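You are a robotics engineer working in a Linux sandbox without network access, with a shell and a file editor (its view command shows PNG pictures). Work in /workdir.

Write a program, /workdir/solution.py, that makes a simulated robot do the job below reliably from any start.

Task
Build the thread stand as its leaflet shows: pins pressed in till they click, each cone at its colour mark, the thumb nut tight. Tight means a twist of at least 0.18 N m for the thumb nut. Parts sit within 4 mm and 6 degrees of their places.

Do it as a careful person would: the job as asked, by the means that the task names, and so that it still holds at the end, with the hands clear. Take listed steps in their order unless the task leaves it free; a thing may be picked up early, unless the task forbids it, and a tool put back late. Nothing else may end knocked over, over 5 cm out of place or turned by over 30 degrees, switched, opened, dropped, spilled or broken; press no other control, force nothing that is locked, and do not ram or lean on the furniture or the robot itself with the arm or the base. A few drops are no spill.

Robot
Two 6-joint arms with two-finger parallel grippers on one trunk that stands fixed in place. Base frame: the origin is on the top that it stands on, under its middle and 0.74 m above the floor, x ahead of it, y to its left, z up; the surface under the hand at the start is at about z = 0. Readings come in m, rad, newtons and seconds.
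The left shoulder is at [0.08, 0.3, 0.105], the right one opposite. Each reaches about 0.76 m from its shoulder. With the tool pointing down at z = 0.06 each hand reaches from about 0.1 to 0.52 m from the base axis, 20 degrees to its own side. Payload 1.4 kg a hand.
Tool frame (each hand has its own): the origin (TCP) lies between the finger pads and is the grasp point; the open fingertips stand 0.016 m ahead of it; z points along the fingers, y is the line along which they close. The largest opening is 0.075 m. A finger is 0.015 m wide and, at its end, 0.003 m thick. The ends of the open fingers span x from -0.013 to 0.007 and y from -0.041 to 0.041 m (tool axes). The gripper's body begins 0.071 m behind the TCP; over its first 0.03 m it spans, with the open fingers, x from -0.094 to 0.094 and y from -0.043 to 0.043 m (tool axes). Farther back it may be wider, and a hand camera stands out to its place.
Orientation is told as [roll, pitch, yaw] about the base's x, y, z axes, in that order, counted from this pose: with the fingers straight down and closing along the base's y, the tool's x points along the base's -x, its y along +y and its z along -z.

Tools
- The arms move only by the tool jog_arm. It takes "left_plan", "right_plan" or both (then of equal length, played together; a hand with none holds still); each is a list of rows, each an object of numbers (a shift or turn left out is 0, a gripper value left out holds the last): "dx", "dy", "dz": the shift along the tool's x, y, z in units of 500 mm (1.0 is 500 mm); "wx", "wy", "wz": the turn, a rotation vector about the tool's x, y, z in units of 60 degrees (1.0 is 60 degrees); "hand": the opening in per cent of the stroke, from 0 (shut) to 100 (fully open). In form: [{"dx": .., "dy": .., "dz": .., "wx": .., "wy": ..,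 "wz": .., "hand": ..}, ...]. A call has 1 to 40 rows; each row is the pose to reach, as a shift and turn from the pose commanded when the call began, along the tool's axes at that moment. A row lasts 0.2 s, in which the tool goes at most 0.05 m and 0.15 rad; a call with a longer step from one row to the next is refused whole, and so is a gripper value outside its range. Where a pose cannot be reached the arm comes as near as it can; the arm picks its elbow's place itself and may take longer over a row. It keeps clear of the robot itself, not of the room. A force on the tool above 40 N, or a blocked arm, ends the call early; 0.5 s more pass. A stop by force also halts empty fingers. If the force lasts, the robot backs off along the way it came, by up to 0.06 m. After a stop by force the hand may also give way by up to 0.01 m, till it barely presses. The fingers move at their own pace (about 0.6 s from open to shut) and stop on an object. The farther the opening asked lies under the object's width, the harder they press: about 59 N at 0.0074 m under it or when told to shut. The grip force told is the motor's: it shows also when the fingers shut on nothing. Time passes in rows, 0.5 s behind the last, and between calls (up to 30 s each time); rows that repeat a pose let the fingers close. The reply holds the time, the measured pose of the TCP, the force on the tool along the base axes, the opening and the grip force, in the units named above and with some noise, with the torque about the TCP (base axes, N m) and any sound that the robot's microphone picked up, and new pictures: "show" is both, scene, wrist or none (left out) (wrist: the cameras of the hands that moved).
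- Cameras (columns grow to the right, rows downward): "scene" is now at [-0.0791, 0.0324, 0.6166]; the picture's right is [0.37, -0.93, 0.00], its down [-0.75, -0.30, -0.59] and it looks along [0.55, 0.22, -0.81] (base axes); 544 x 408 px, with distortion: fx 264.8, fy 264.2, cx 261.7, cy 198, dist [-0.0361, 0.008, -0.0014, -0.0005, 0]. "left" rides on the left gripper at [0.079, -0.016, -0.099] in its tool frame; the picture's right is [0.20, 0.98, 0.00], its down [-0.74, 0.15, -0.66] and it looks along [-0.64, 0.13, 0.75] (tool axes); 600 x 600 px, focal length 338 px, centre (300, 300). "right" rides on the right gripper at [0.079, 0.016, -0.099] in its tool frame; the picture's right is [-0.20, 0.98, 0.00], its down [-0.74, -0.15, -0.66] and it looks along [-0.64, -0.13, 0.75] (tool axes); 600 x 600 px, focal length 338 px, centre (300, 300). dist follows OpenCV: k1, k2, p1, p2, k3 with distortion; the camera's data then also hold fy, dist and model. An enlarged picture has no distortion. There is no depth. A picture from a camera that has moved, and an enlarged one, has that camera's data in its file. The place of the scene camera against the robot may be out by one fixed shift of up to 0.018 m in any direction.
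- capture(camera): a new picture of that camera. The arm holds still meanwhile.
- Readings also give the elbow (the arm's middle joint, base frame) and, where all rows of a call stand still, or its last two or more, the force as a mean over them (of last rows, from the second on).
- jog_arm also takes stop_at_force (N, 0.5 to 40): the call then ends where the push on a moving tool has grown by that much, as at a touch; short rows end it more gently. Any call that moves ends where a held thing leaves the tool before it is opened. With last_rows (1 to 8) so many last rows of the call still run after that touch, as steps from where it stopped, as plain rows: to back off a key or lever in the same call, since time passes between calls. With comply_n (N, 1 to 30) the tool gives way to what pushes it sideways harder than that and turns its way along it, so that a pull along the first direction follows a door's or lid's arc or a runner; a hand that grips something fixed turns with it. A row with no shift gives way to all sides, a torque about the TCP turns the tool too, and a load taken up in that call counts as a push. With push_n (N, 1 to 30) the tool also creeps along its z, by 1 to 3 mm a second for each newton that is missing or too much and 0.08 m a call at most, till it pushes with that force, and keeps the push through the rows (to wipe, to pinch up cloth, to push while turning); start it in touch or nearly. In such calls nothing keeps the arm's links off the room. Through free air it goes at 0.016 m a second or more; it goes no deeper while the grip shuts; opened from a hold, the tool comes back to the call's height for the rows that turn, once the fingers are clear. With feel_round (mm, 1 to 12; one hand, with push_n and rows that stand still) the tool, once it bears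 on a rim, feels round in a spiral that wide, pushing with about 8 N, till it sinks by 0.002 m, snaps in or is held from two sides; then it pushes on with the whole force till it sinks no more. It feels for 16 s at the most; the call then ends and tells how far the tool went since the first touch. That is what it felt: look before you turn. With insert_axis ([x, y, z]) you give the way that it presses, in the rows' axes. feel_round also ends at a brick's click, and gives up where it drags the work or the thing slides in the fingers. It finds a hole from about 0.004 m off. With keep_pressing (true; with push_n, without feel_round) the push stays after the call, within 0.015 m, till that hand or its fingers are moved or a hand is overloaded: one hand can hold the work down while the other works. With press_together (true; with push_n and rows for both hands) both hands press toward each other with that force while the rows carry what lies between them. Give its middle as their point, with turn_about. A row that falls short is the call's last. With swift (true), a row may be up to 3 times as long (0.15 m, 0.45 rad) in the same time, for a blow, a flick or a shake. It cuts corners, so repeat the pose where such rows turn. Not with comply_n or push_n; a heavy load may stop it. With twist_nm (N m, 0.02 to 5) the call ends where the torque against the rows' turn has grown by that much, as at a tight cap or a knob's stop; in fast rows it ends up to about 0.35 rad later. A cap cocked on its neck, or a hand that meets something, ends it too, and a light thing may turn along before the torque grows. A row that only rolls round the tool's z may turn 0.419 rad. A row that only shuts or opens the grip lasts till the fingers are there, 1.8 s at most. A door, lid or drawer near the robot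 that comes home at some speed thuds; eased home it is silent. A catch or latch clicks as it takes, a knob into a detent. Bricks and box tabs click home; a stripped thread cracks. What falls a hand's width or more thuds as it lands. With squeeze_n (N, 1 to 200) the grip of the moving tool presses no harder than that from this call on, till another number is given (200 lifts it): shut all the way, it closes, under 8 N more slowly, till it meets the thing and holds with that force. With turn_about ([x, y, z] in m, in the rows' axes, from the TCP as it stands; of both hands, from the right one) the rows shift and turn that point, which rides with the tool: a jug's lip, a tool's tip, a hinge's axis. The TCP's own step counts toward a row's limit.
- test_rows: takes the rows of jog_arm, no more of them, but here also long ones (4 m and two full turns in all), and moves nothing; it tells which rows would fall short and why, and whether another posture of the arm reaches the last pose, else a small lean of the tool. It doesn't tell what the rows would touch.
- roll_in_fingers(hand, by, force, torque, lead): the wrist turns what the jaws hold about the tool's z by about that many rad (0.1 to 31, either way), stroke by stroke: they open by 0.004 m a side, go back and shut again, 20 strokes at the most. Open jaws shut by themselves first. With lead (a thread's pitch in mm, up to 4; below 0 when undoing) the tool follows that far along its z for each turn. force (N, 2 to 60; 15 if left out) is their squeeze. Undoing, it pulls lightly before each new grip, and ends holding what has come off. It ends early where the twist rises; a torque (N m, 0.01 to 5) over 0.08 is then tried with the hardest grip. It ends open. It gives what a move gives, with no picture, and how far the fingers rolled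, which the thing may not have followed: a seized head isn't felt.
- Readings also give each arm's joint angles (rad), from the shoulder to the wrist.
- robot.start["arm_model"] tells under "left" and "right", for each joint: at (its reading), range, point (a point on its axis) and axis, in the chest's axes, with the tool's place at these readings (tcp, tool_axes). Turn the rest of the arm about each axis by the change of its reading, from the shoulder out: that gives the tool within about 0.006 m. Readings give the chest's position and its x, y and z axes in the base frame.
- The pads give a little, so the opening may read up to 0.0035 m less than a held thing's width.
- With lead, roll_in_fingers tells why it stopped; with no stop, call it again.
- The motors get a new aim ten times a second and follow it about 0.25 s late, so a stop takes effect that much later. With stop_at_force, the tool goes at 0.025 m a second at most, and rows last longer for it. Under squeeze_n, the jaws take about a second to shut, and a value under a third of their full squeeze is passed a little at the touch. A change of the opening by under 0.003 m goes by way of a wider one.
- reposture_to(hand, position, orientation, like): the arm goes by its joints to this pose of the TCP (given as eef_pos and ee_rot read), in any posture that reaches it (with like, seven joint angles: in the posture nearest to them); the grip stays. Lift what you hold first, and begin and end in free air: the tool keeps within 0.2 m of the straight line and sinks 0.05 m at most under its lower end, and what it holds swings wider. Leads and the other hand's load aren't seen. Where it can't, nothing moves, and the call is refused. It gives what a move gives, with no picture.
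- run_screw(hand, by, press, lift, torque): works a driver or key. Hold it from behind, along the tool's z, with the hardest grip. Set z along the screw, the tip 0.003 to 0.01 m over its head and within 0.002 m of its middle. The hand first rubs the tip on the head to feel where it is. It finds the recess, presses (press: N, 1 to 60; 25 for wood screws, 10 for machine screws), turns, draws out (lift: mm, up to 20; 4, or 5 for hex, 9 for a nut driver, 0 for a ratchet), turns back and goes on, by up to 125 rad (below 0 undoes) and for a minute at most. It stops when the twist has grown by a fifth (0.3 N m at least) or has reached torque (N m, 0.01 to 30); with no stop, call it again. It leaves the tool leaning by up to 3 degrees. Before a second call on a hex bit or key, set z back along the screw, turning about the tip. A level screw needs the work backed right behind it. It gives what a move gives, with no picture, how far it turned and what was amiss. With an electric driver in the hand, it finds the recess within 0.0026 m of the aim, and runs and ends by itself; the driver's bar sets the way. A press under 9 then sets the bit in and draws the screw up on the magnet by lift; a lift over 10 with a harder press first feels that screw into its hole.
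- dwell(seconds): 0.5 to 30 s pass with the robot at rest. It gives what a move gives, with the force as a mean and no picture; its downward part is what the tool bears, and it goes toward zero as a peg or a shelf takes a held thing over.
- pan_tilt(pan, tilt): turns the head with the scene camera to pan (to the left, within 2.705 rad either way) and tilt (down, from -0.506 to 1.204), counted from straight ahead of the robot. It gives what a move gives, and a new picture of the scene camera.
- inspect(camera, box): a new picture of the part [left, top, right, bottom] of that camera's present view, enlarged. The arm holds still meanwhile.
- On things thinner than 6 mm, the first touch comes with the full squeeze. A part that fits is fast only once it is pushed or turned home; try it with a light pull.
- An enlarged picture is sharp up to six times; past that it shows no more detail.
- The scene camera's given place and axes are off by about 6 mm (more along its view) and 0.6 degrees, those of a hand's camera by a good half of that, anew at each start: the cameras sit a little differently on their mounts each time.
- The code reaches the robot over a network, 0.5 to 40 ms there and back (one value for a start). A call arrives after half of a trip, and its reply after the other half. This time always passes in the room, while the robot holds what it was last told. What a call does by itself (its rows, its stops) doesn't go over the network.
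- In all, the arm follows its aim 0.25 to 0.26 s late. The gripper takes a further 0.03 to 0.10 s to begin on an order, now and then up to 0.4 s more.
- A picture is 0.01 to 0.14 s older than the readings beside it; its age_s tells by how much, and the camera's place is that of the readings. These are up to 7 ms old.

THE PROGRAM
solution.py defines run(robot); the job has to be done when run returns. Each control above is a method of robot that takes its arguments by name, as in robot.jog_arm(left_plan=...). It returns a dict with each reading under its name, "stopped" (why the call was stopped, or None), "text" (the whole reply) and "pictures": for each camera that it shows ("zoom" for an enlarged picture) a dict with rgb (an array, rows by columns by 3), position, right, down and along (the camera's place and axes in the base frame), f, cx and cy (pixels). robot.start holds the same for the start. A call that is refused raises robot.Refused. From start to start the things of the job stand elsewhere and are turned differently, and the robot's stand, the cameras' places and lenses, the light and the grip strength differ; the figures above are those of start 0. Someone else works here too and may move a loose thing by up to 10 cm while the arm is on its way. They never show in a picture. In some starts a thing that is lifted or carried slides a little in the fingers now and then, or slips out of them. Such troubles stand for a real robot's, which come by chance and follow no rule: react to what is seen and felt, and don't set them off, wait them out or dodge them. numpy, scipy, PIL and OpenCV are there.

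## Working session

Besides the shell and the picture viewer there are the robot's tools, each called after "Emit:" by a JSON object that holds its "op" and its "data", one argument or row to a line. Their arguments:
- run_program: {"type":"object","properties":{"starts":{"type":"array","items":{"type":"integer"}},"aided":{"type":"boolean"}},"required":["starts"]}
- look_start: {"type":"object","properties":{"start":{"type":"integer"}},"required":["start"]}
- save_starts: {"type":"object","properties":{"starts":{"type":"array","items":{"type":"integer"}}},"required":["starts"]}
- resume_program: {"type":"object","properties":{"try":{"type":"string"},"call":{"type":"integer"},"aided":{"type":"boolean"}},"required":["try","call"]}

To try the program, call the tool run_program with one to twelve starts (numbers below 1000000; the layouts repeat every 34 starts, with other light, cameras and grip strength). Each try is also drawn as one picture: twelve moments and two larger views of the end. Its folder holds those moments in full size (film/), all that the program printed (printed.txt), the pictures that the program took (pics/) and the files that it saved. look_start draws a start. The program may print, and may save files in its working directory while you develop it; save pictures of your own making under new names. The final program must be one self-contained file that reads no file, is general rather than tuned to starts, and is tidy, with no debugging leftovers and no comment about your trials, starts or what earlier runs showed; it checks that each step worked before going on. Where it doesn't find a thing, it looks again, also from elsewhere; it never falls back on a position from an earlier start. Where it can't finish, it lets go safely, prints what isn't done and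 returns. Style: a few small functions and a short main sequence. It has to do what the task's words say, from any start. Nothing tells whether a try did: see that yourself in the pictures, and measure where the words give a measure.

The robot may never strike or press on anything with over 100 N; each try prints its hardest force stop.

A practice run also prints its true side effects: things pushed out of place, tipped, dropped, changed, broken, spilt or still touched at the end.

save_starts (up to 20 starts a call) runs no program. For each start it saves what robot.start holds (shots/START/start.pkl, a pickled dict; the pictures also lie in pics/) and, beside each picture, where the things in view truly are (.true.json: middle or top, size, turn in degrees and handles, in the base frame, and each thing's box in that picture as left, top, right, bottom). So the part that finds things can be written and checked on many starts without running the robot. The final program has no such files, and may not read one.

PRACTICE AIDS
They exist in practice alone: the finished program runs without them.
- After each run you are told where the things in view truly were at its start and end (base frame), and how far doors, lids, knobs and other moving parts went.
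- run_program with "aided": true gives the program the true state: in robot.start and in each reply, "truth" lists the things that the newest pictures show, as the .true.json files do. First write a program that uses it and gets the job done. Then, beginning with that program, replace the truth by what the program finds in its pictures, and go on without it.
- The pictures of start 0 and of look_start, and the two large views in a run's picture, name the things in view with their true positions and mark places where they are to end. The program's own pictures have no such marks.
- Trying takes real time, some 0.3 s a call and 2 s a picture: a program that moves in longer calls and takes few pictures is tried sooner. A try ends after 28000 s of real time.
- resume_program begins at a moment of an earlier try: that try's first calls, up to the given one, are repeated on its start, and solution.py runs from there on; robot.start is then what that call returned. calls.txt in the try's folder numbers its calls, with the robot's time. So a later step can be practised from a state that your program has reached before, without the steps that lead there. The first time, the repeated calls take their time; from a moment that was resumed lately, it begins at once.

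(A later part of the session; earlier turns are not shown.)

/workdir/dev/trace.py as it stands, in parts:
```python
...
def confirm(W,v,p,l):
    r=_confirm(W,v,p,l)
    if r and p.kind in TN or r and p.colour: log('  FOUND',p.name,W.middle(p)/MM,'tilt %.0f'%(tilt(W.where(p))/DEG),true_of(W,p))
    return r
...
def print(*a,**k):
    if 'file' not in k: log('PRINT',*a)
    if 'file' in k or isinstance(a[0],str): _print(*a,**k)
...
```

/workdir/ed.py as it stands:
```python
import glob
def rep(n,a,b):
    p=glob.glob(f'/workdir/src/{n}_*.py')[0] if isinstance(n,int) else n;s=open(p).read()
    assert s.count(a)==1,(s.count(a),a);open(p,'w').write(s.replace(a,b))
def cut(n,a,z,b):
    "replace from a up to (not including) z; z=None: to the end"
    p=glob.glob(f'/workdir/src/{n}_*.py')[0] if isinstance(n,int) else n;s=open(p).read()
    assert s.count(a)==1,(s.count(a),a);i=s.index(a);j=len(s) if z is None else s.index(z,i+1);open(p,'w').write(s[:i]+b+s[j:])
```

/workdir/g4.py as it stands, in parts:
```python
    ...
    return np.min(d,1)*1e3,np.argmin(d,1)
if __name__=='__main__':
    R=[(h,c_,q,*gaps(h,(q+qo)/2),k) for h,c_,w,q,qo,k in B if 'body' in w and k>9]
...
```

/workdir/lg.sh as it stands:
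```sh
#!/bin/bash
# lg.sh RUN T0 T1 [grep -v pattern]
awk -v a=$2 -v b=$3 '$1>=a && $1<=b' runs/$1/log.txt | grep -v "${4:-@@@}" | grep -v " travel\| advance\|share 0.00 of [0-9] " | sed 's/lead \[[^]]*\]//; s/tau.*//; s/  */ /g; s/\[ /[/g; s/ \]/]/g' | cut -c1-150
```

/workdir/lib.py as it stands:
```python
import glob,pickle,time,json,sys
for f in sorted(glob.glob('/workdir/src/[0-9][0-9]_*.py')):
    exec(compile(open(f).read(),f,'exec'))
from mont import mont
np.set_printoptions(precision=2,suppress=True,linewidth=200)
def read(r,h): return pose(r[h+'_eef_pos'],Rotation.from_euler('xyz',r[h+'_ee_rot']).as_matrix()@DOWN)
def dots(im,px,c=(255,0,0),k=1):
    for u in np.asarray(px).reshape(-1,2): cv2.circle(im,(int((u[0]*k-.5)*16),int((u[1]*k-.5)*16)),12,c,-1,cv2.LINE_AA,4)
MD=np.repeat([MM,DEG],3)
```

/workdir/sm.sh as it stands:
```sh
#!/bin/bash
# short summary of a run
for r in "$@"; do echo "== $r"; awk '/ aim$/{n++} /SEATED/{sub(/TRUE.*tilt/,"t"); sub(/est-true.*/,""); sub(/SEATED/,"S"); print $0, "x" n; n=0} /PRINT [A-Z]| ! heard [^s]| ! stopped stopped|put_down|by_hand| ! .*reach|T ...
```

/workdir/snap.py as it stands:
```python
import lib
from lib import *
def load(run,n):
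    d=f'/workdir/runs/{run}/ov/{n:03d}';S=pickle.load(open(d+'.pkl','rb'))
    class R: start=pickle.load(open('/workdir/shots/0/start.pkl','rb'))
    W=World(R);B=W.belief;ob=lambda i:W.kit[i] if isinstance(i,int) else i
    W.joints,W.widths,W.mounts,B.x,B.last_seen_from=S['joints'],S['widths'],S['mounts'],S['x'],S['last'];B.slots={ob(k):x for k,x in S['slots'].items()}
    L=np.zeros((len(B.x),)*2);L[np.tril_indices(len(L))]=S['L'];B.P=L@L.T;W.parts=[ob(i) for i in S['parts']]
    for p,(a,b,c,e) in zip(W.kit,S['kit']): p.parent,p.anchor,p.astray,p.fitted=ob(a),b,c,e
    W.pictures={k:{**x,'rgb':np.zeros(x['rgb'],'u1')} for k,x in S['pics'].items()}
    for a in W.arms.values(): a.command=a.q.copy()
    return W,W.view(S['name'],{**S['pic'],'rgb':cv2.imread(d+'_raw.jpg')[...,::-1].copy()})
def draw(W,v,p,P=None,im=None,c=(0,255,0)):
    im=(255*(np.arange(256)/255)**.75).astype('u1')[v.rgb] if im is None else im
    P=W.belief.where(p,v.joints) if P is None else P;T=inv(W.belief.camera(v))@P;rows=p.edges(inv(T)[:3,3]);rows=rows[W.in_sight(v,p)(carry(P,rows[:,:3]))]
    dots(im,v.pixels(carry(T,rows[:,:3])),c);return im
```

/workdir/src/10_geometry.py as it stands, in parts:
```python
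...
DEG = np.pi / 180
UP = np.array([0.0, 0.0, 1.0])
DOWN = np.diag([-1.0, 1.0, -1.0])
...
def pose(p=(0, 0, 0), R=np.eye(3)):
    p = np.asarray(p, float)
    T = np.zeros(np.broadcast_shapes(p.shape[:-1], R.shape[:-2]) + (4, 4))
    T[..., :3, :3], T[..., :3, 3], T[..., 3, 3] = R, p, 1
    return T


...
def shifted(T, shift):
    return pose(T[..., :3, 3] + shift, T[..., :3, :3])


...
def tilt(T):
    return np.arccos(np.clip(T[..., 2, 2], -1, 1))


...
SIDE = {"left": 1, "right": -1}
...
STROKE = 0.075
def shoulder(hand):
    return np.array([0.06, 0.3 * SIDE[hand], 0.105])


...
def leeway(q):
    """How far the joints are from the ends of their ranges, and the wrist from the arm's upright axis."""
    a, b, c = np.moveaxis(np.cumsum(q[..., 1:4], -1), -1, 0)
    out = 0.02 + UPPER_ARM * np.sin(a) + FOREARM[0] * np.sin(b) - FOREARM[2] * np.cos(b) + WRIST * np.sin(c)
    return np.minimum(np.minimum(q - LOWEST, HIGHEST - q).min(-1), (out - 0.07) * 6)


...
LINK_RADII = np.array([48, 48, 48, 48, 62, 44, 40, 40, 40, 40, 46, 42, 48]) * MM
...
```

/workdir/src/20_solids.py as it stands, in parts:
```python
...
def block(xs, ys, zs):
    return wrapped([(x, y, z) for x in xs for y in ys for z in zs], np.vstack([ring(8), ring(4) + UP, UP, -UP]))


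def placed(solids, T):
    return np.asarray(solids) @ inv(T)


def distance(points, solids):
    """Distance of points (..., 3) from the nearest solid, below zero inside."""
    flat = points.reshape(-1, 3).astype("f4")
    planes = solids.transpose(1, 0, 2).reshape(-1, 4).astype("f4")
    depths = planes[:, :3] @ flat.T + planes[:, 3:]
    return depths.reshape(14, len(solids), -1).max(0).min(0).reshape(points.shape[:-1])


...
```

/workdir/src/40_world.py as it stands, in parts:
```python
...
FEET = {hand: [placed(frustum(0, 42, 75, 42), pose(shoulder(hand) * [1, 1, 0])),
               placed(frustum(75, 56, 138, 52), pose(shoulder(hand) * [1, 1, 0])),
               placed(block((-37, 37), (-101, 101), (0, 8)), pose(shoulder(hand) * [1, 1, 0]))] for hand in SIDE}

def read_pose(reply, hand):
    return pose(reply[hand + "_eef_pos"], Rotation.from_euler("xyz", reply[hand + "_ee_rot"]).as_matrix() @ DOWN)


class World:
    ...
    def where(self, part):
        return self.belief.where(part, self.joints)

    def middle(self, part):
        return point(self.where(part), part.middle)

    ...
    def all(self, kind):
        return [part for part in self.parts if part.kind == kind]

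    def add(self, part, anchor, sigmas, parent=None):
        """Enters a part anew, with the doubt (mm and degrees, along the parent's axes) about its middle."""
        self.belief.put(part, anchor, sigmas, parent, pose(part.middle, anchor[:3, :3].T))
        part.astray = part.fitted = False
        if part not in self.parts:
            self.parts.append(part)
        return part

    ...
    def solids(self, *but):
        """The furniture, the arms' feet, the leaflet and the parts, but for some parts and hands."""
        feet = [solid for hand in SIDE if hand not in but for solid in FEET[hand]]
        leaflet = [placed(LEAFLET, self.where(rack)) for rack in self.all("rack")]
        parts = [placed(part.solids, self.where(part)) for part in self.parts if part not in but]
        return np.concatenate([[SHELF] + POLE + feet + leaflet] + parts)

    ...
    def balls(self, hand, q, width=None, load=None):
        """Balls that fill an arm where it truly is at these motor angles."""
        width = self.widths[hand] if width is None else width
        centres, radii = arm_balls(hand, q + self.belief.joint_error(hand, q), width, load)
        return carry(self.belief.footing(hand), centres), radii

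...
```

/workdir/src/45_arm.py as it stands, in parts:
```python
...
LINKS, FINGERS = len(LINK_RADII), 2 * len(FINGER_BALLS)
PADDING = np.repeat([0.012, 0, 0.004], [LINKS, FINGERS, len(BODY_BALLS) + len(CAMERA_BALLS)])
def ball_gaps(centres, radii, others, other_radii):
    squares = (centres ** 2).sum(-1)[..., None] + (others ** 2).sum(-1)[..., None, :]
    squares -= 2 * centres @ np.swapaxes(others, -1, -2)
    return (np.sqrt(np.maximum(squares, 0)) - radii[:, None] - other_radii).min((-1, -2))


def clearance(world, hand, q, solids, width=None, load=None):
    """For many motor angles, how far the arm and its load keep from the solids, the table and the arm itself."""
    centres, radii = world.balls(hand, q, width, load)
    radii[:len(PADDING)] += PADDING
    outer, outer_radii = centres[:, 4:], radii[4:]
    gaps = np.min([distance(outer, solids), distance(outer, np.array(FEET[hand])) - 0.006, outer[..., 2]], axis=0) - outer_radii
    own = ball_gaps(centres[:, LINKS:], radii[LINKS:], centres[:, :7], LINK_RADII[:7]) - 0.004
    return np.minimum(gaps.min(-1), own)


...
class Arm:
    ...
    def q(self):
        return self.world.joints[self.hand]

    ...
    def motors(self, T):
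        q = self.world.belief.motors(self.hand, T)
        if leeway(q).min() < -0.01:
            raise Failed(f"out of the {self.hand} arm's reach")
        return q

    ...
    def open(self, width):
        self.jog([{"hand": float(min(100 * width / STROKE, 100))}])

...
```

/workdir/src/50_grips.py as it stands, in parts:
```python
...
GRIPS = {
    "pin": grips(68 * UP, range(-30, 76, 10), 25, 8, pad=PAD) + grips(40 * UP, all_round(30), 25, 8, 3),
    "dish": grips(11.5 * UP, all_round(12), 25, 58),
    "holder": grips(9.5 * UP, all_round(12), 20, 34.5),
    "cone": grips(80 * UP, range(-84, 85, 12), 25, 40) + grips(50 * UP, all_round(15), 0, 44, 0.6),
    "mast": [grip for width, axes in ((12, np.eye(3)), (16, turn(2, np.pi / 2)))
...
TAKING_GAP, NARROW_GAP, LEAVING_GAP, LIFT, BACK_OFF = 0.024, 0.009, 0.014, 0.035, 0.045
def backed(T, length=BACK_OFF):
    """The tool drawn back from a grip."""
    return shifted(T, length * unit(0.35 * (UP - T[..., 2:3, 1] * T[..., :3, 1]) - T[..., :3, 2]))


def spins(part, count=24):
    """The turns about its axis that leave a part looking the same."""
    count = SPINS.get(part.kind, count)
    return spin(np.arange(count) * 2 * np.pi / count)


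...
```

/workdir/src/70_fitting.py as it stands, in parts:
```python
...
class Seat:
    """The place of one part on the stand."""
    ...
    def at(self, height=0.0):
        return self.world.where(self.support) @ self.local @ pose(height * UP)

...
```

```bash
cd /workdir && export OMP_NUM_THREADS=1 OPENBLAS_NUM_THREADS=1 && python3 - <<'E'
from ed import *
rep(45,"distance(outer, np.array(FEET[hand])) - 0.006","distance(outer, np.array(FEET[hand] + GUARDED)) - 0.006")
rep(40,"\n\ndef read_pose","GUARDED = [placed(block((-37, 37), (-101, 101), (0, 72)), pose(shoulder(hand) * [1, 1, 0])) for hand in SIDE]\n\n\ndef read_pose")
E
cat > why.py <<'E'
from snap import *
import collections
np.set_printoptions(precision=2,suppress=True,linewidth=200)
def last(run): return max(int(f[-7:-4]) for f in glob.glob(f'runs/{run}/ov/*.pkl'))
def why(W,p,gap=NARROW_GAP,top=4):
    for h in SIDE:
        out=[];named=[('fix',W.solids(h,*W.parts)),('guard',np.array(FEET[h]+GUARDED))]+[(o.name,placed(o.solids,W.where(o))) for o in W.parts]
        for k,g in enumerate(GRIPS[p.kind]):
            tools=W.where(p)@spins(p,72)@g.pose;q=W.belief.motors(h,np.array([tools,backed(tools,BACK_OFF/2),backed(tools),shifted(tools,UP*LIFT)]));room=leeway(q)
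            for i in np.flatnonzero(room[0]>0):
                c,r=W.balls(h,q[:,i],min(g.width+gap,STROKE));r=r+PADDING;d={n:(distance(c[:,4:],s)-r[4:]) for n,s in named if norm(np.subtract(W.middle(p),0))>0}
                d['guard']-=.006;d['table']=c[:,4:,2]-r[4:];d['own']=(ball_gaps(c[:,LINKS:],r[LINKS:],c[:,:7],LINK_RADII[:7])-.004)[:,None];n=min(d,key=lambda n:d[n].min())
                out.append((min(d[n].min()*1e3,(room[:,i].min()-.06)*100),k,room[:,i],n,d[n].min()*1e3,np.add(np.unravel_index(d[n].argmin(),d[n].shape),(0,4)),q[0,i],tilt(tools[i]@pose(R=DOWN))/DEG))
        for o in sorted(out,key=lambda o:-o[0])[:top]: print(h,'%.1f grip'%o[0],o[1],'room',o[2],o[3],'%.1f'%o[4],o[5],o[6],'tilt %.0f'%o[7])
if __name__=='__main__':
    W,v=load(sys.argv[1],last(sys.argv[1]));p=[p for p in W.all(sys.argv[2]) if not p.fitted][0];print(W.middle(p));why(W,p)
E
python3 why.py 020_start4 dish; python3 why.py 020_start13 holder;python3 why.py 020_start22 holder
```

```text
[0.16 0.42 0.01]
left 7.7 grip 11 room [0.59 0.48 0.38 0.43] table 7.7 [ 0 13] [ 0.91 -0.22  2.43  0.95  0.03 -0.4 ] tilt 1
left 7.7 grip 11 room [0.59 0.48 0.38 0.43] table 7.7 [ 0 13] [ 0.93 -0.23  2.44  0.95  0.03 -0.47] tilt 1
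left 7.5 grip 11 room [0.58 0.48 0.38 0.42] table 7.5 [ 0 44] [ 0.64 -0.25  2.45  0.95  0.03  0.63] tilt 1
left 7.5 grip 11 room [0.58 0.47 0.37 0.42] table 7.5 [ 0 44] [ 0.62 -0.26  2.46  0.96  0.03  0.7 ] tilt 1
right -31.6 grip 16 room [ 0.    0.28  0.45 -0.23] table -31.6 [  0 102] [ 1.4   1.32  0.45  0.3   0.13 -0.06] tilt 61
right -31.7 grip 16 room [ 0.05  0.31  0.47 -0.23] table -31.7 [  0 102] [ 1.42  1.29  0.5   0.27  0.04 -0.01] tilt 61
right -31.8 grip 16 room [ 0.05  0.31  0.47 -0.23] table -31.8 [  0 102] [ 1.44  1.29  0.5   0.27 -0.05  0.05] tilt 61
right -39.3 grip 16 room [ 0.01  0.29  0.46 -0.23] fix -39.3 [ 0 11] [ 1.46  1.31  0.46  0.29 -0.15  0.1 ] tilt 61
[ 0.21 -0.03  0.04]
left 9.1 grip 11 room [0.43 0.35 0.27 0.3 ] base 9.1 [ 0 44] [-1.09  0.47  1.55  1.1   0.07 -0.94] tilt 3
left 9.0 grip 11 room [0.44 0.36 0.27 0.31] base 9.0 [ 0 13] [-1.08  0.46  1.57  1.09  0.07 -1.02] tilt 3
left 9.0 grip 11 room [0.43 0.35 0.26 0.3 ] base 9.0 [ 0 44] [-1.09  0.48  1.53  1.11  0.07 -0.86] tilt 3
left 8.9 grip 11 room [0.45 0.36 0.28 0.32] base 8.9 [ 0 13] [-1.08  0.44  1.58  1.09  0.07 -1.1 ] tilt 3
right 9.1 grip 11 room [0.56 0.47 0.38 0.42] base 9.1 [ 0 44] [ 0.97  0.19  1.93  0.98 -0.03  1.19] tilt 3
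right 9.0 grip 11 room [0.56 0.47 0.38 0.42] base 9.0 [ 0 13] [ 0.97  0.2   1.92  0.98 -0.04  1.1 ] tilt 3
right 9.0 grip 11 room [0.56 0.47 0.38 0.42] base 9.0 [ 0 44] [ 0.96  0.18  1.95  0.97 -0.03  1.27] tilt 3
right 8.9 grip 11 room [0.55 0.47 0.38 0.42] base 8.9 [ 0 13] [ 0.98  0.21  1.9   0.98 -0.04  1.02] tilt 3
[ 0.36 -0.2   0.04]
left 5.3 grip 7 room [0.21 0.24 0.28 0.21] base 5.3 [ 0 65] [-1.32  1.07  0.87  0.9   0.77  1.85] tilt 47
left 5.0 grip 14 room [0.37 0.37 0.35 0.17] base 5.0 [ 0 13] [-0.96  0.95  0.82  0.8  -0.45  0.61] tilt 37
left 5.0 grip 14 room [0.38 0.38 0.36 0.18] base 5.0 [ 0 13] [-1.12  0.94  0.83  0.8   0.36 -0.65] tilt 35
left 5.0 grip 14 room [0.45 0.45 0.44 0.28] base 5.0 [ 0 13] [-0.97  0.91  0.9   0.73 -0.4   0.52] tilt 37
right 8.9 grip 11 room [0.41 0.32 0.24 0.28] base 8.9 [ 0 15] [ 0.37  0.42  1.64  1.13 -0.   -0.3 ] tilt 1
right 8.9 grip 11 room [0.41 0.33 0.24 0.28] base 8.9 [ 0 46] [ 0.38  0.41  1.65  1.12 -0.   -0.38] tilt 1
right 8.8 grip 11 room [0.41 0.32 0.24 0.28] base 8.8 [ 0 15] [ 0.36  0.42  1.64  1.13 -0.01 -0.23] tilt 1
right 8.8 grip 11 room [0.41 0.33 0.24 0.28] base 8.8 [ 0 46] [ 0.39  0.41  1.66  1.12 -0.   -0.46] tilt 1
```

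```bash
cd /workdir && export OMP_NUM_THREADS=1 OPENBLAS_NUM_THREADS=1 && python3 - <<'E'
s=open('why.py').read()
s=s.replace("p=[p for p in W.all(sys.argv[2]) if not p.fitted][0]","p=[p for p in W.all(sys.argv[2]) if p.parent is None][0]")
s=s.replace("def why(W,p,gap=NARROW_GAP,top=4):","def why(W,p,gap=NARROW_GAP,top=3,T=None,LIFT=LIFT):").replace("tools=W.where(p)@","tools=(W.where(p) if T is None else T)@")
s=s.replace("        for o in sorted(out,key=lambda o:-o[0])[:top]:","        for o in list({o[1]:o for o in sorted(out,key=lambda o:o[0])}.values().__class__ and sorted({o[1]:o for o in sorted(out,key=lambda o:o[0])}.values(),key=lambda o:-o[0]))[:top]:")
open('why.py','w').write(s)
E
python3 why.py 020_start13 holder;python3 why.py 020_start22 holder; python3 - <<'E'
from why import *
W,v=load('020_start4',last('020_start4'));p=[p for p in W.all('dish') if p.parent is None][0]
pin=max(W.all('pin'),key=lambda p:W.middle(p)[1]);s=Seat(W,'dish',pin);print(s.at()[:3,3]);why(W,p,LEAVING_GAP,4,s.at(),s.depth+.02)
E
```

```text
[ 0.47 -0.57  0.01]
right -1.5 grip 4 room [0.07 0.06 0.05 0.07] table -1.4 [ 0 13] [-0.57  0.53  1.61  0.67  0.19 -1.99] tilt 21
right -1.9 grip 18 room [0.72 0.66 0.59 0.59] mast -1.9 [  3 102] [-0.74  0.72  1.31  0.82  0.24  0.98] tilt 21
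right -2.4 grip 17 room [0.25 0.16 0.05 0.1 ] table -2.4 [ 0 46] [-0.82  1.07  0.77  1.29  0.52  0.81] tilt 30
[ 0.41 -0.75  0.02]
right 1.4 grip 8 room [0.19 0.21 0.23 0.19] table 1.4 [ 0 15] [-1.12  1.1   0.79  1.09  0.58  1.87] tilt 36
right -0.2 grip 14 room [0.71 0.74 0.76 0.61] table -0.2 [ 0 44] [-0.89  0.82  1.16  0.55 -0.   -0.05] tilt 36
right -0.5 grip 9 room [0.07 0.08 0.09 0.06] table 1.8 [ 0 15] [-1.07  1.09  0.7   1.2   0.36  1.99] tilt 24
[0.22 0.28 0.01]
left 1.7 grip 11 room [0.53 0.43 0.33 0.09] base 1.7 [ 0 15] [ 0.   -0.19  2.36  1.01 -0.01 -0.45] tilt 1
left 0.5 grip 12 room [0.57 0.52 0.42 0.2 ] base 0.5 [ 0 44] [-0.09 -0.4   2.49  0.91  0.08 -0.46] tilt 11
left 0.2 grip 10 room [0.41 0.39 0.28 0.06] base 0.4 [ 0 46] [-0.6  -0.48  2.59  1.04  0.19  1.65] tilt 11
left -0.6 grip 9 room [0.42 0.41 0.29 0.06] base -0.6 [ 0 46] [ 0.61 -0.37  2.63  1.   -0.41 -1.4 ] tilt 25
right -2.9 grip 15 room [0.75 0.8  0.83 0.35] base -2.9 [ 0 13] [ 1.37  0.81  1.2   0.35 -0.3   0.3 ] tilt 47
right -15.2 grip 16 room [1.14 1.21 1.27 0.91] table -15.2 [  0 102] [ 1.3   0.68  1.59 -0.17  0.01  0.02] tilt 59
right -29.0 grip 14 room [ 0.01  0.04  0.05 -0.23] guard -20.9 [  0 102] [ 1.37  1.15  0.46  1.   -0.32  0.5 ] tilt 35
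right -29.4 grip 6 room [ 0.04  0.1   0.15 -0.23] base -29.4 [ 0 97] [1.02 1.22 0.76 0.8  1.   2.02] tilt 60
```

```bash
cd /workdir && for r in 4 28 29 30 33; do ./sm.sh 020_start$r | grep -v "out of reach\|no way to bring" | sed 's/ yaw [-0-9.]*//; s/^ *//' | tr '\n' ';' ; echo; done; cat src/30_belief.py | sed -n 1,141p
```

```text
== 020_start4;162.5 S pin [ 0.7 -1.2 -5.1] t 0 x3;217.5 S pin [ 0.4 -0. 0.6] t 0 x1;262.4 S pin [-0.3 0.5 0.6] t 0 x1;306.7 S pin [0.1 0.1 0.5] t 0 x1;358.7 S dish [ 0.3 1.9 -0.2] t 0 x1;408.1 S dish [-0.4 1.5 -0.2] t 0 x1;417.9  dish: the dish is not where it was.;484.8 S dish [ 0.6 0.6 -0.8] t 0 x1;484.8 by_hand dish left;484.8 by_hand dish left;484.8 by_hand dish left;484.8 by_hand dish left;484.8 by_hand dish left;484.8 by_hand dish left;484.8 by_hand dish left;
== 020_start28;127.2 S pin [-0.9 -0.6 0.8] t 0 x1;170.4 S pin [0.2 0.1 0.5] t 0 x1;213.7 S pin [-0.4 0.1 0.5] t 0 x1;264.1 S pin [-0.3 -0.3 1.1] t 0 x1;313.8 S dish [-0.1 0.7 -0.9] t 0 x1;365.7 S dish [-0.1 1.3 -0.4] t 0 x1;409.8 S dish [-0.3 0.7 -1.1] t 0 x1;470.4 S dish [-0.6 -0.6 -0.8] t 0 x1;516.8 S holder [-0.4 0.1 -1.1] t 0 x1;557.1 S holder [-1. 0.4 -1.4] t 1 x1;597.7 S holder [-1.1 1.1 -0.6] t 1 x1;638.5 S holder [-0. 1.2 -1.3] t 1 x1;692.4 S yellow cone [-1.5 2. -1.6] t 0 x1;748.0 S green cone [-0.2 1.4 0.3] t 0 x1;806.3 S red cone [ 0.2 2.7 -0.1] t 0 x1;855.9 S blue cone [ 1.3 1.2 -0.8] t 0 x1;914.1 S mast [-0.1 0.6 -0. ] t 0 x1;959.1 S bar [ 0.3 0.1 -0.5] t 0 x1;1000.0 S nut [ 0.9 -0.4 -1. ] x1;1288.6 ! stopped stopped in row 5 (right hand): the torque grew by the amount asked;1293.1 TIGHT [('base', 166.0, 0), ('mast', -14.0, 0), (' bar', -16.0, 0)];1297.2 TIGHT squared -2.3 [('base', 166.0, 0), ('mast', -14.0, 0), (' bar', -16.0, 0)];1297.2 PRINT The thread stand is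 built.;
== 020_start29;275.1 S pin [0.2 0.1 0.1] t 0 x4;373.7 S pin [0.3 0.4 0.4] t 0 x3;436.7  pin: the pin doesn't click.;501.4 S pin [-0.3 -0.4 0.2] t 0 x2;551.1 S pin [0.1 0.4 1.1] t 0 x1;594.0 S dish [-0.9 0.4 -0.4] t 0 x1;638.4 S dish [-0.4 0.1 -0.6] t 0 x1;686.7 S dish [-0.1 1.4 -0.8] t 0 x1;731.5 S dish [-0.2 0.9 -1. ] t 0 x1;774.7 S holder [-1.3 -0.1 -1.2] t 1 x1;832.2 S holder [-1.3 0.4 -1.1] t 0 x1;868.5 S holder [ 0. 0.6 -1.5] t 0 x1;893.8 put_down right holder;956.8 S holder [-0.4 1.4 -0.4] t 0 x1;1006.5 S blue cone [-1.7 1.4 0.3] t 0 x1;1068.9 S red cone [-1.4 1.8 -0.1] t 0 x1;1105.4  green cone: the fingers don't get round the green cone.;1129.8 put_down left green cone;1219.5 S green cone [ 2.1 0.2 -2.1] t 0 x1;1278.5 S yellow cone [-0.2 1.1 -1.2] t 0 x1;1334.3 S mast [ 0.3 -0.2 -1.2] t 0 x1;1379.7 S bar [-0.4 0.1 0.3] t 0 x1;1422.7 S nut [ 0.2 -0.1 -0.3] t 0 x1;1711.4 ! stopped stopped in row 8 (right hand): the torque grew by the amount asked;1718.1 ! stopped stopped in row 4 (right hand): the torque grew by the amount asked;1722.6 TIGHT [('base', -1.0, 0), ('mast', -2.0, 0), (' bar', 2.0, 0), (' nut', 114.0, 0)];1727.6 TIGHT squared 2.9 [('base', -1.0, 0), ('mast', -2.0, 0), (' bar', 2.0, 0), (' nut', 114.0, 0)];1727.6 PRINT The thread stand is built.;
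== 020_start30;172.6 S pin [0.3 0.1 0.2] t 0 x1;215.1 S pin [ 0.3 0.1 -0.1] t 0 x1;261.2 S pin [ 0.9 -0.2 -0.6] t 0 x1;304.1 S pin [-0.1 0.3 0. ] t 0 x1;354.8 S dish [-1.2 1.1 0.9] t 0 x1;408.7 S dish [ 0.6 -0. -0.4] t 0 x1;474.5 S dish [-0.5 0.5 0.1] t 0 x1;513.8 S dish [-0.1 1.6 -0.8] t 0 x1;566.3 S holder [-0.4 0.2 -0.7] t 0 x1;608.1 S holder [-0.1 -0. -1. ] t 1 x1;644.6 S holder [-1.3 0.8 -1.1] t 0 x1;685.1 S holder [-1.2 1. -0.5] t 0 x1;743.3 S yellow cone [-0.4 2.7 0.3] t 0 x1;785.7 S green cone [-0.1 2. -0.8] t 0 x1;837.0 S red cone [-0.4 2.4 -0.7] t 0 x1;880.1 S blue cone [-0.4 2.3 -1.2] t 0 x1;880.1 by_hand mast right;986.0 S mast [ 0.2 -0.3 -1.2] t 0 x2;1035.4 S bar [ 0.1 0.2 -0.6] t 0 x1;1081.1 S nut [ 0.3 0.6 -1. ] x1;1349.9 ! stopped stopped in row 11 (right hand): the torque grew by the amount asked;1356.7 ! stopped stopped in row 4 (right hand): the torque grew by the amount asked;1361.2 TIGHT [('base', 65.0, 0), ('mast', 65.0, 0), (' bar', 64.0, 0)];1365.7 TIGHT squared -0.8 [('base', 65.0, 0), ('mast', 65.0, 0), (' bar', 64.0, 0)];1365.7 PRINT The thread stand is built.;
== 020_start33;146.5 S pin [-0.1 -0.1 0.1] t 0 x2;191.9 S pin [-0.1 0.2 0.1] t 0 x1;236.2 S pin [-0.2 0.5 0.5] t 0 x1;280.5 S pin [0. 0.3 1.5] t 0 x1;308.8  dish: the dish has shifted in the fingers.;308.8 put_down right dish;382.8 S dish [-0.6 0. -1. ] t 0 x1;427.6 S dish [-0.1 0.7 0.3] t 0 x1;472.8 S dish [-1. 0.4 0.4] t 0 x1;535.2 S dish [-0.7 1.7 -0.6] t 0 x1;588.8 S holder [-1.3 0.1 -1.3] t 0 x1;632.4 S holder [-1.7 0.4 -0.5] t 0 x1;668.8 S holder [-1.5 0.6 -0.3] t 0 x1;706.8 S holder [-1. 0.4 -0.7] t 0 x1;767.6 S blue cone [-0.4 -0.4 0.7] t 0 x1;799.3  red cone: out of the left arm's reach.;799.3 put_down left red cone;865.2 S red cone [-1.7 -0.9 -0.7] t 0 x2;921.6 S green cone [-0.6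 3. -1.2] t 0 x1;964.8 S yellow cone [ 0.7 2.3 -1.3] t 0 x1;1024.6 S mast [ 0. -0.7 -0.7] t 0 x1;1024.6 by_hand bar right;1105.6 S bar [-0.1 -0.1 -0.4] t 0 x1;1155.1 S nut [-0.1 -0.3 -0.2] x1;1406.7 ! stopped stopped in row 9 (right hand): the torque grew by the amount asked;1414.3 ! stopped stopped in row 9 (right hand): the torque grew by the amount asked;1418.8 TIGHT [('base', -89.0, 0), ('mast', -89.0, 0), (' bar', 86.0, 0)];1452.9 TIGHT squared -5.6 [('base', -89.0, 0), ('mast', -89.0, 0), (' bar', 86.0, 0)];1452.9  bar: the fingers don't get round the bar.;1452.9 TIGHT [('base', -89.0, 0), ('mast', -89.0, 0), (' bar', 86.0, 0)];1490.5 TIGHT squared -1.2 [('base', -89.0, 0), ('mast', -86.0, 0), (' bar', 90.0, 0)];1490.5 PRINT The thread stand is built.;
# ---------------------------------------------------------------- what is known, and how well

LOCAL_ERROR = np.array([2.5, 1.5, 1.5, 2.5, 3, 2.5]) * 1e-3
HEAD_ERROR = np.array([0.3, 0.3, 0.3, 1.5, 1.5, 1.5]) * 1e-3
HOME = np.array([0, 0.43, 1.33, 1.38, 0, 0])


def spread(sigmas, frame=np.eye(4)):
    """Covariance of a pose error whose sigmas (mm and degrees) are given in another frame."""
    R = frame[:3, :3]
    lever = np.cross(frame[:3, 3], R.T).T
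    A = np.block([[R, lever], [np.zeros((3, 3)), R]]) * sigmas * np.repeat([MM, DEG], 3)
    return A @ A.T


def in_series(matrix, other):
    """The inverse of (the inverse of a matrix, plus another); it works for singular matrices too."""
    return np.linalg.solve(np.eye(len(matrix)) + matrix @ other, matrix)


class Belief:
    """Kalman filter over six-vectors: the errors of the arms, of the cameras and of the parts' poses."""

    def __init__(self):
        self.x, self.P, self.slots = np.zeros(0), np.zeros((0, 0)), {}
        self.last_seen_from = {}
        for hand in SIDE:
            self.reset((hand, "zero"), np.diag([.008, .008, .008, .07, .05, .05]) ** 2)
            self.reset((hand, "sag"), np.diag([1e-5, 5e-4, .001, .003, .008, .005]) ** 2, [0, 7e-4, .0012, .005, .012, 0])
            self.reset((hand, "foot"), spread([2, 2, 2.5, 0.4, 0.5, 0.3]), [0, 0, 0, 0, -0.01, 0])
            self.reset((hand, "local"), np.diag(LOCAL_ERROR) ** 2)
            self.reset((hand, "mount"), spread([2.5, 2.5, 5, 0.25, 0.25, 0.25]))
        self.reset(("scene", "shift"), spread([11, 11, 11, 0.01, 0.01, 0.01]))
        self.reset(("scene", "mount"), spread([4, 4, 8, 0.5, 0.5, 0.5]))
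        self.reset(("scene", "local"), np.diag(HEAD_ERROR) ** 2)

    def __getitem__(self, key):
        return self.x[self.slots[key]]

    def reset(self, key, covariance, mean=0):
        if key not in self.slots:
            self.slots[key] = len(self.x) + np.arange(6)
            self.x, self.P = np.pad(self.x, (0, 6)), np.pad(self.P, (0, 6))
        self.fade(key, 0, covariance)
        self.x[self.slots[key]] = mean

    def fade(self, key, kept, covariance):
        """Keeps only a share of what is known about a six-vector and adds new doubt."""
        at = self.slots[key]
        self.x[at] *= kept
        self.P[:, at] *= kept
        self.P[at] *= np.reshape(kept, (-1, 1))
        self.P[np.ix_(at, at)] += covariance

    def doubt(self, part, sigmas, frame=np.eye(4)):
        self.fade(part, 1, spread(sigmas, frame))

    def put(self, part, anchor, sigmas, parent=None, frame=np.eye(4)):
        part.parent, part.anchor = parent, anchor
        self.reset(part, spread(sigmas, frame))

    def rebase(self, part):
        """Takes a part's estimated error into its anchor."""
        at, move = self.slots[part], nudge(self[part])
        back = np.kron(np.eye(2), move[:3, :3].T)
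        part.anchor, self.x[at] = part.anchor @ move, 0
        self.P[at] = back @ self.P[at]
        self.P[:, at] = self.P[:, at] @ back.T

    def moved_to(self, camera, state):
        """An arm or the head has moved, so a share of its small local error is new."""
        step = abs(state - self.last_seen_from.get(camera, state))
        if camera not in self.last_seen_from or step.max() > 0.0025:
            self.last_seen_from[camera] = state
            kept = 0 if camera == "scene" else np.exp(-(step + 0.005) / 0.1)
            sigmas = HEAD_ERROR if camera == "scene" else LOCAL_ERROR
            self.fade((camera, "local"), kept, np.diag(sigmas ** 2 * (1 - kept ** 2)))

    def joint_error(self, hand, q):
        return self[hand, "zero"] + self[hand, "sag"] * weight_torques(*chain(hand, q)) + self[hand, "local"]

    def footing(self, hand):
        """Where the arm's foot truly stands, against where its readings put it."""
        error = nudge(self[hand, "foot"])
        at_home = forward(hand, [HOME, HOME + self.joint_error(hand, HOME) - self[hand, "local"]])[:, :3, 3]
        return shifted(error, at_home[0] - error[:3, :3] @ at_home[1])

    def tool(self, hand, q):
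        """True tool poses for motor angles."""
        return self.footing(hand) @ forward(hand, q + self.joint_error(hand, q))

    def motors(self, hand, T):
        """Motor angles for true tool poses."""
        true = inverse(hand, inv(self.footing(hand)) @ T)
        return true - self.joint_error(hand, true - self[hand, "zero"])

    def own(self, part):
        """The part's pose in its parent's frame."""
        return part.anchor @ nudge(self[part])

    def where(self, part, joints):
        if part.parent is None:
            return self.own(part)
        if part.parent in SIDE:
            return self.tool(part.parent, joints[part.parent]) @ self.own(part)
        return self.where(part.parent, joints) @ self.own(part)

    def camera(self, view):
        if view.name == "scene":
            return nudge(self["scene", "shift"]) @ view.told @ nudge(self["scene", "mount"] + self["scene", "local"])
        return self.tool(view.name, view.joints[view.name]) @ view.mount @ nudge(self[view.name, "mount"])

    def concerning(self, owner):
        """Indices of all that bears on the pose of a part, a hand or a camera."""
        if owner is None:
            return []
        if isinstance(owner, Part):
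            return list(self.slots[owner]) + self.concerning(owner.parent)
        return [i for key, at in self.slots.items() if isinstance(key, tuple) and key[0] == owner for i in at]

    def linearise(self, predict, *owners):
        """A predicted pose and how it changes, in its own frame, with the state."""
        T, H = predict(), np.zeros((6, len(self.x)))
        at = sorted({i for owner in owners for i in self.concerning(owner)})
        nearby = []
        for i in at:
            self.x[i] += 1e-6
            nearby.append(predict())
            self.x[i] -= 1e-6
        H[:, at] = six(inv(T) @ np.array(nearby)).T / 1e-6
        return T, H

    def update(self, H, error, information):
        """Takes in a measured pose error with its information matrix."""
        cross = self.P @ H.T
        gain = cross @ in_series(information, H @ cross)
        self.x += gain @ error
        self.P -= gain @ cross.T
        self.P = (self.P + self.P.T) / 2
```

```bash
cd /workdir && ./lg.sh 020_start4 104 163 "approach\| aim\|slide" | sed 's/share //; s/ yaw [-0-9.]*//' | cut -c1-120
```

```text
 108.5 see#29 left base 1.00 of 48 d [-3. 2.9 0.1 0.5 0.1 0.1]
 108.5 see#29 left pin 0.92 of 77 d [0.2 0.1 -0.5 0.1 -0.4 0.]
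 109.9 see#30 scene base 0.95 of 80 d [-0.1 0.6 0.8 0.1 -0. 0.]
 109.9 see#30 scene pin 0.99 of 73 d [0.5 0.5 -0.5 -0.1 0.1 0.]
 109.9 offset [1.2 -2.2 39.2] rot [0. 0.5 -0.4] TRUE [217. 279. 96.] tilt 2 est-true [-0.7 0.9 -1.8]
 109.9 enter
 113.6 see#31 left base 1.00 of 46 d [0.3 -0.2 0.1 0. -0.1 -0.1]
 113.6 see#31 left pin 0.92 of 77 d [0. 0. -0.1 0. -0.1 0.]
 113.6 see#32 scene base 0.94 of 72 d [0. -0.1 0.1 0. 0. -0.]
 113.6 see#32 scene pin 0.78 of 73 d [-0.1 0.2 -0.1 -0. 0.1 0.]
 113.6 offset [-0.5 0.8 22.7] rot [-0.3 -0.2 -0.1] TRUE [218. 281. 80.] tilt 1 est-true [-0.4 1.5 -2.3]
 120.9 push [-0. -0. -3.] miss [1.2 -1.2 -1.] F [-0.3 -1.3 4.2] 
 120.9 height 9.4
 120.9 see#33 left base 1.00 of 43 d [0.1 -0.9 -0.2 -0.1 -0. -0.1]
 120.9 see#33 left pin 0.77 of 77 d [0. -0. 0.1 0.1 0. 0.]
 120.9 see#34 scene base 0.96 of 70 d [0. -0. 0. 0. 0. -0.]
 120.9 see#34 scene pin 0.70 of 73 d [0. 0.2 -0.2 0. 0.1 0.1]
 120.9 offset [-2. 0. 9.5] rot [0.1 -0. 0.2] TRUE [217. 282. 67.] tilt 1 est-true [-0.4 1.3 -2.5]
 127.1 see#35 left base 1.00 of 43 d [-0.3 0.6 0.1 0.1 0. 0.1]
 127.1 see#35 left pin 0.85 of 77 d [0.4 0. -0.4 0. -0.1 0.]
 127.1 see#36 scene base 0.94 of 71 d [0. -0. 0. 0. 0. -0.]
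 127.1 see#36 scene pin 0.76 of 74 d [-0.6 0.2 0.1 0. 0.1 0.1]
 127.1 offset [-0.8 0.4 18.4] rot [0.4 0. 0.3] TRUE [218. 281. 75.] tilt 1 est-true [-0.4 1.2 -1.6]
 134.6 push [-0. -0. -3.] miss [1.8 -1.5 -0.9] F [-1.4 -1.3 3.4] 
 134.6 height 9.0
 134.6 see#37 left base 0.95 of 42 d [0.1 -0.8 -0.2 -0.1 -0. -0.]
 134.6 see#37 left pin 0.74 of 77 d [0.1 -0. 0. 0.1 0.1 -0.]
 134.6 see#38 scene base 0.94 of 70 d [-0. -0. 0. 0. 0. -0.]
 134.6 see#38 scene pin 0.73 of 73 d [0. -0. 0.1 -0. 0.1 -0.]
 134.6 offset [-2.4 -0.6 9.5] rot [0.2 0.1 0.1] TRUE [216. 282. 67.] tilt 1 est-true [-0.1 1.4 -2.5]
 137.1 watch right pin base
 141.3 see#39 left base 1.00 of 45 d [-0.2 0.2 0. 0. 0. 0.]
 141.3 see#39 left pin 0.92 of 77 d [0.2 -0. -0.5 -0.1 -0.5 -0.]
 141.3 see#40 scene base 0.96 of 75 d [0. -0. 0. 0. 0. -0.]
 141.3 see#40 scene pin 0.76 of 74 d [-0.5 -0.1 0.6 -0.1 0.4 -0.]
 141.3 see#41 right base 0.70 of 96 d [-3. 0.3 -2.5 -0.4 0.3 0.2]
 141.3 see#41 right pin 0.94 of 63 d [-0.7 0.2 1. -0.1 0.5 0.1]
 141.3 offset [-5.3 -3.3 26.4] rot [1.5 1.2 -0.1] TRUE [215. 284. 82.] tilt 2 est-true [-1. 1.6 -0.6]
 145.7 see#42 left base 1.00 of 43 d [0.2 0.4 0.1 0.1 -0.1 0.1]
 145.7 see#42 left pin 0.82 of 77 d [0.1 -0. 0. 0. -0. -0.]
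 145.7 see#43 scene base 0.97 of 70 d [0. 0. 0. -0. -0. -0.]
 145.7 see#43 scene pin 0.75 of 73 d [-0.2 0. -0.1 0. 0. 0.]
 145.7 see#44 right base 0.72 of 96 d [-0.2 0.1 -0.1 -0. 0. 0.]
 145.7 see#44 right pin 0.83 of 71 d [0.1 0. -0.2 -0. -0. 0.]
 145.7 offset [-0.6 -0.4 18.3] rot [-0. -0.1 0.] TRUE [218. 281. 74.] tilt 0 est-true [-0.9 2. -0.6]
 150.6 see#45 left base 1.00 of 42 d [0.1 0.1 -0.1 0. -0. 0.]
 150.6 see#45 left pin 0.80 of 54 d [-0. -0. -0.1 -0. 0. -0.]
 150.6 see#46 scene base 0.99 of 72 d [0. -0. 0. 0. -0. -0.]
 150.6 see#46 scene pin 0.86 of 51 d [-0.1 0.1 -0.1 0. 0. 0.]
 150.6 see#47 right base 0.72 of 89 d [-0.2 -0. 0. 0. 0. 0.]
 150.6 see#47 right pin 0.92 of 50 d [-0.2 0.1 -0.1 -0. -0.1 0.]
 150.6 offset [-0. 0.5 6.9] rot [-0.1 -0.4 -0.] TRUE [218. 281. 63.] tilt 0 est-true [0. 1.7 -1.1]
 150.6 lower
 155.4 push [-0. -0. -7.] miss [1.1 0.3 -0.2] F [-0.5 0.3 8.3] 
 155.4 height 1.2
 158.5 ! heard snap
 158.5 push [-0. -0. -12.] miss [1.3 0.9 3.4] F [-0.2 3.6 7.] 
 158.5 height -3.3
 158.5 let_go
 162.5 see#48 left base 1.00 of 53 d [0.1 -1.1 0. -0.1 -0. -0.2]
 162.5 see#48 left pin 0.82 of 56 d [-0.6 0. -5.1 -0.4 0.9 0.]
 162.5 SEATED pin [0.7 -1.2 -5.1] TRUE [218. 281. 55.] tilt 0 est-true [-0.6 1.2 -5.1]
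 162.5 take right pin
```

```bash
cd /workdir && ./lg.sh 020_start29 395 440 " aim" | sed 's/share //; s/ yaw [-0-9.]*//' | cut -c1-120 | grep -v "see#.*base"; ./lg.sh 020_start29 170 372 "see#\| aim\|push\|slide" | grep "offset\|watch\|SEAT" | cut -c1-100 | head -40
```

```text
 398.6 see#110 right pin 0.88 of 82 d [-0.1 0. 0. -0. -0. -0.]
 398.6 see#111 scene pin 1.00 of 34 d [-1.4 -0.1 1.9 0.2 1.6 0.]
 398.6 offset [-1.8 -4.6 39.3] rot [0.4 1.9 -0.1] TRUE [451. 193. 55.] tilt 0 est-true [-179.3 0.4 39.3]
 398.6 enter
 403.4 approach miss [0.9 -0.8 7.8] 
 403.4 see#112 right pin 0.72 of 81 d [0.1 0. -0.2 -0. 0. 0.]
 403.4 see#113 scene pin 1.00 of 13 d [0.3 -0.2 -0.1 0. -0. -0.]
 403.4 offset [-1.2 0.1 10.5] rot [0.1 0.8 -0.1] TRUE [451. 193. 55.] tilt 0 est-true [-179.4 4.5 10.5]
 408.5 approach miss [-0. 1. 7.2] 
 408.5 see#114 right pin 0.77 of 81 d [0. 0. -0. -0. -0. 0.]
 408.5 see#115 scene pin 0.50 of 14 d [0. -0.2 0. -0. -0.1 -0.]
 408.5 offset [-0.1 -2.4 11.4] rot [-0.3 1. 0.] TRUE [451. 193. 55.] tilt 0 est-true [-178.5 2.3 11.4]
 413.5 approach miss [0.4 0.1 8.5] 
 413.5 see#116 right pin 0.68 of 81 d [0.1 0. -0.1 0. 0. 0.]
 413.5 see#117 scene pin 0.69 of 0 d [1. 0.5 -5. 0.9 -2.8 -0.]
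 413.5 offset [-0.3 2.6 5.3] rot [0.8 -2. 0.] TRUE [451. 193. 55.] tilt 0 est-true [-179.1 4.7 5.3]
 419.3 approach miss [0.2 1.2 -7.7] 
 422.0 push [-0. -0. -3.] miss [0.6 5.6 6.] F [-1.7 -4.1 0.9] 
 422.0 height 5.7
 422.0 see#118 right pin 0.73 of 56 d [1. -0.8 -5.1 -1.4 -1.3 0.1]
 422.0 offset [0.5 -5.5 1.5] rot [-1.5 -0.1 0.4] TRUE [451. 193. 55.] tilt 0 est-true [-179.3 -1.1 1.5]
 422.0 lower
 423.9 slide [1.4 4.6 -2.5] miss [-0.3 1.9 -7.7] F [-4.7 -10.9 -4.5] w 6.7
 426.8 push [-0. -0. -7.] miss [1.7 4.6 5.9] F [-3.1 -5.4 3.7] 
 426.8 height -0.1
 429.9 push [-0. -0. -12.] miss [3.5 4.9 0.3] F [0. -1. 11.8] 
 429.9 height -1.5
 433.2 push [-0. -0. -16.] miss [3.8 6.2 0.9] F [-1.1 -1.1 15.6] 
 433.2 height -3.5
 436.7 push [-0. -0. -20.] miss [4. 7.7 2.1] F [-0.9 -1.1 19.6] 
 436.7 height -6.7
 436.7 FAIL in lower the pin doesn't click
 436.7 FAIL in fit the pin doesn't click
 436.7 PRINT Trouble with the pin: the pin doesn't click.
 436.7 get_clear
 439.6 slide [0. 0. 35.] miss [-0.1 2. -1.6] F [-4.4 -10.1 -4.9] w 6.7
 439.6 search
 198.8 offset [0. 0.1 34.7] rot [0.3 0.6 0.1] TRUE [452. 193. 91.] tilt 1 yaw 119.0 est-true [3.4 -0
 202.9 offset [-1.1 0.1 17.6] rot [0.1 0.7 -0.2] TRUE [450. 193. 75.] tilt 1 yaw 119.0 est-true [4.3
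 210.7 offset [-2.3 -0.4 10.] rot [-0.1 0.3 0.] TRUE [449. 193. 67.] tilt 1 yaw 119.0 est-true [3.7 
 216.9 offset [-1.9 -1.6 16.8] rot [-0.1 0. -0.3] TRUE [449. 191. 74.] tilt 1 yaw 119.0 est-true [3.
 221.4 offset [0.4 -0.7 20.9] rot [-0.3 0.1 0.1] TRUE [451. 193. 77.] tilt 1 yaw 119.0 est-true [4.1
 229.0 offset [-3.6 -0.5 12.7] rot [-0.5 2.7 0.2] TRUE [450. 193. 67.] tilt 1 yaw 119.0 est-true [3.
 231.1 watch right pin base
 235.5 offset [-5.2 1. 22.2] rot [0.1 1.7 0.1] TRUE [448. 194. 78.] tilt 2 yaw 119.0 est-true [2.8 -
 240.3 offset [-0.7 -1. 19.1] rot [-0. -0.1 -0.3] TRUE [450. 192. 75.] tilt 0 yaw 119.0 est-true [3.
 248.5 offset [-1.5 -0.2 10.8] rot [-0.1 -0. -0.] TRUE [450. 193. 67.] tilt 0 yaw 119.0 est-true [2.
 255.2 offset [0.1 -0.5 18.5] rot [0.1 0.4 -0.2] TRUE [452. 192. 74.] tilt 0 yaw 119.0 est-true [2.9
 263.3 offset [-0.1 -0.4 5.3] rot [-0.1 0.2 0.1] TRUE [451. 193. 61.] tilt 0 yaw 119.0 est-true [3.5
 275.1 SEATED pin [0.2 0.1 0.1] TRUE [451. 193. 55.] tilt 0 yaw 119.0 est-true [3.5 -0. 0.2]
 314.7 offset [0.8 0.9 35.4] rot [0.2 -1.2 -0.1] TRUE [451. 193. 55.] tilt 0 yaw 119.0 est-true [-75
 318.7 offset [-1.9 2. 16.] rot [0.6 0.6 0.2] TRUE [451. 193. 55.] tilt 0 yaw 119.0 est-true [-76.1 
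 323.1 offset [-0.2 -0.6 19.2] rot [-0.2 0.3 -0.1] TRUE [451. 193. 55.] tilt 0 yaw 119.0 est-true [-
 330.5 offset [-1.2 -0. 9.5] rot [-0.1 0. -0.] TRUE [451. 193. 55.] tilt 0 yaw 119.0 est-true [-75.9
 336.5 offset [-0.8 -0.7 19.9] rot [-0.3 0.4 -0.2] TRUE [451. 193. 55.] tilt 0 yaw 119.0 est-true [-
 343.9 offset [-1.6 -0.7 9.9] rot [-0.1 0.1 -0.1] TRUE [451. 193. 55.] tilt 0 yaw 119.0 est-true [-7
 346.4 watch right pin base
 349.8 offset [-5.8 0.4 31.3] rot [-0.1 1.1 -0.2] TRUE [451. 193. 55.] tilt 0 yaw 119.0 est-true [-7
 354.1 offset [-1. -1.6 16.9] rot [-0. 0.1 -0.2] TRUE [451. 193. 55.] tilt 0 yaw 119.0 est-true [-75
 362.0 offset [-0.1 -0.3 6.6] rot [-0.2 0.1 0.1] TRUE [451. 193. 55.] tilt 0 yaw 119.0 est-true [-74
```

```bash
cd /workdir && awk '$1>=195 && $1<=440' runs/020_start29/log.txt | grep "approach miss" | sed 's/  */ /g' | cut -c1-100; python3 - <<'E'
from snap import *
np.set_printoptions(precision=2,suppress=True)
for n in (60,90,112,114):
    W,v=load('020_start29',n);print(W.joints)
E
```

```text
 202.9 approach miss [ 0.4 -0.7 1.3] lead [ 6.8 15.6 23.2 -29.5 16.6 11.1]
 208.0 approach miss [ 1.5 0.2 -4.6] lead [ 8.3 22.9 35.1 -48.8 18.5 11.2]
 216.9 approach miss [1.2 0.4 2.3] lead [ 7.7 17.7 14.2 -22.6 20.6 11. ]
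 221.4 approach miss [-0.8 0.4 -1.8] lead [ 6.8 20.2 17.3 -21.5 22.1 14. ]
 226.3 approach miss [ 1.1 -0.2 -5. ] lead [ 6.7 25.3 29.9 -43.1 22.9 14.7]
 240.3 approach miss [ 0.3 -0.7 -0.1] lead [ 7.1 21.8 13.6 -20.7 18.8 10.3]
 245.8 approach miss [ 1.4 -0.1 -5.3] lead [ 6.9 21.3 39.1 -56.1 22.3 11.9]
 255.2 approach miss [ 0.2 -0.1 0.7] lead [ 7.8 18.1 16.7 -24.1 18.1 11. ]
 260.6 approach miss [ 0.9 0. -2.2] lead [ 7. 23.2 20.4 -32.2 21. 14.7]
 288.5 approach miss [ 0. 1. -4.2] lead [ 7.2 21.7 27. -30.7 22.7 15.5]
 297.3 approach miss [0.5 0. 0.3] lead [ 9.4 28.3 13.6 -18.9 19.3 11.8]
 306.2 approach miss [0.1 0.2 1.8] lead [ 8.8 20.7 21. -24.9 20.8 14.3]
 318.7 approach miss [ 0.6 -1.6 3.5] lead [ 8.1 16.5 14.8 -22.6 14.6 12. ]
 323.1 approach miss [-0.2 0.5 -0.1] lead [ 6.8 13.1 19.4 -26.2 19.9 10.4]
 327.8 approach miss [ 0.8 -0.2 -3.7] lead [ 7.2 16.8 31.6 -45.1 18.7 10.4]
 336.5 approach miss [-0.2 -0.5 -1.1] lead [ 3.4 16.4 19.8 -27.1 23. 8.4]
 341.2 approach miss [ 1.4 0.7 -4.1] lead [ 9.9 18.9 33.3 -48.7 17.6 11.9]
 354.1 approach miss [0.7 0.9 2.5] lead [ 9.4 13.6 11.1 -18.7 18.4 11.2]
 359.3 approach miss [-0.5 -0.2 -3.4] lead [ 6.1 18.3 20. -27.7 21.8 12.9]
 387.6 approach miss [0.9 1. 2.6] lead [ -9.1 14.5 18.6 -25.3 24.7 -18.2]
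 403.4 approach miss [ 0.9 -0.8 7.8] lead [ 5.7 -1.1 18.8 -23. 24.5 10.6]
 408.5 approach miss [-0. 1. 7.2] lead [ 6. -11.1 22.3 -30.3 24.9 12.2]
 413.5 approach miss [0.4 0.1 8.5] lead [ 5.4 -8.9 14.5 -22.4 24.2 12.1]
 419.3 approach miss [ 0.2 1.2 -7.7] lead [ 7.7 20.3 13.9 -27.6 17.9 16.3]
{'left': array([-0.29,  0.26,  1.72,  0.71,  0.13, -0.19]), 'right': array([ 0.49, -0.71,  1.64,  0.49, -0.  , -1.5 ])}
{'left': array([-0.36, -0.01,  1.97,  0.75,  0.16, -0.26]), 'right': array([ 0.5 , -0.72,  1.6 ,  0.5 , -0.01, -1.51])}
{'left': array([-0.5 , -0.73,  1.6 ,  0.5 , -0.01,  1.49]), 'right': array([ 1.19,  0.59,  1.3 ,  0.56, -0.06,  0.1 ])}
{'left': array([-0.5 , -0.73,  1.6 ,  0.49, -0.01,  1.5 ]), 'right': array([ 1.19,  0.59,  1.29,  0.57, -0.06,  0.09])}
```

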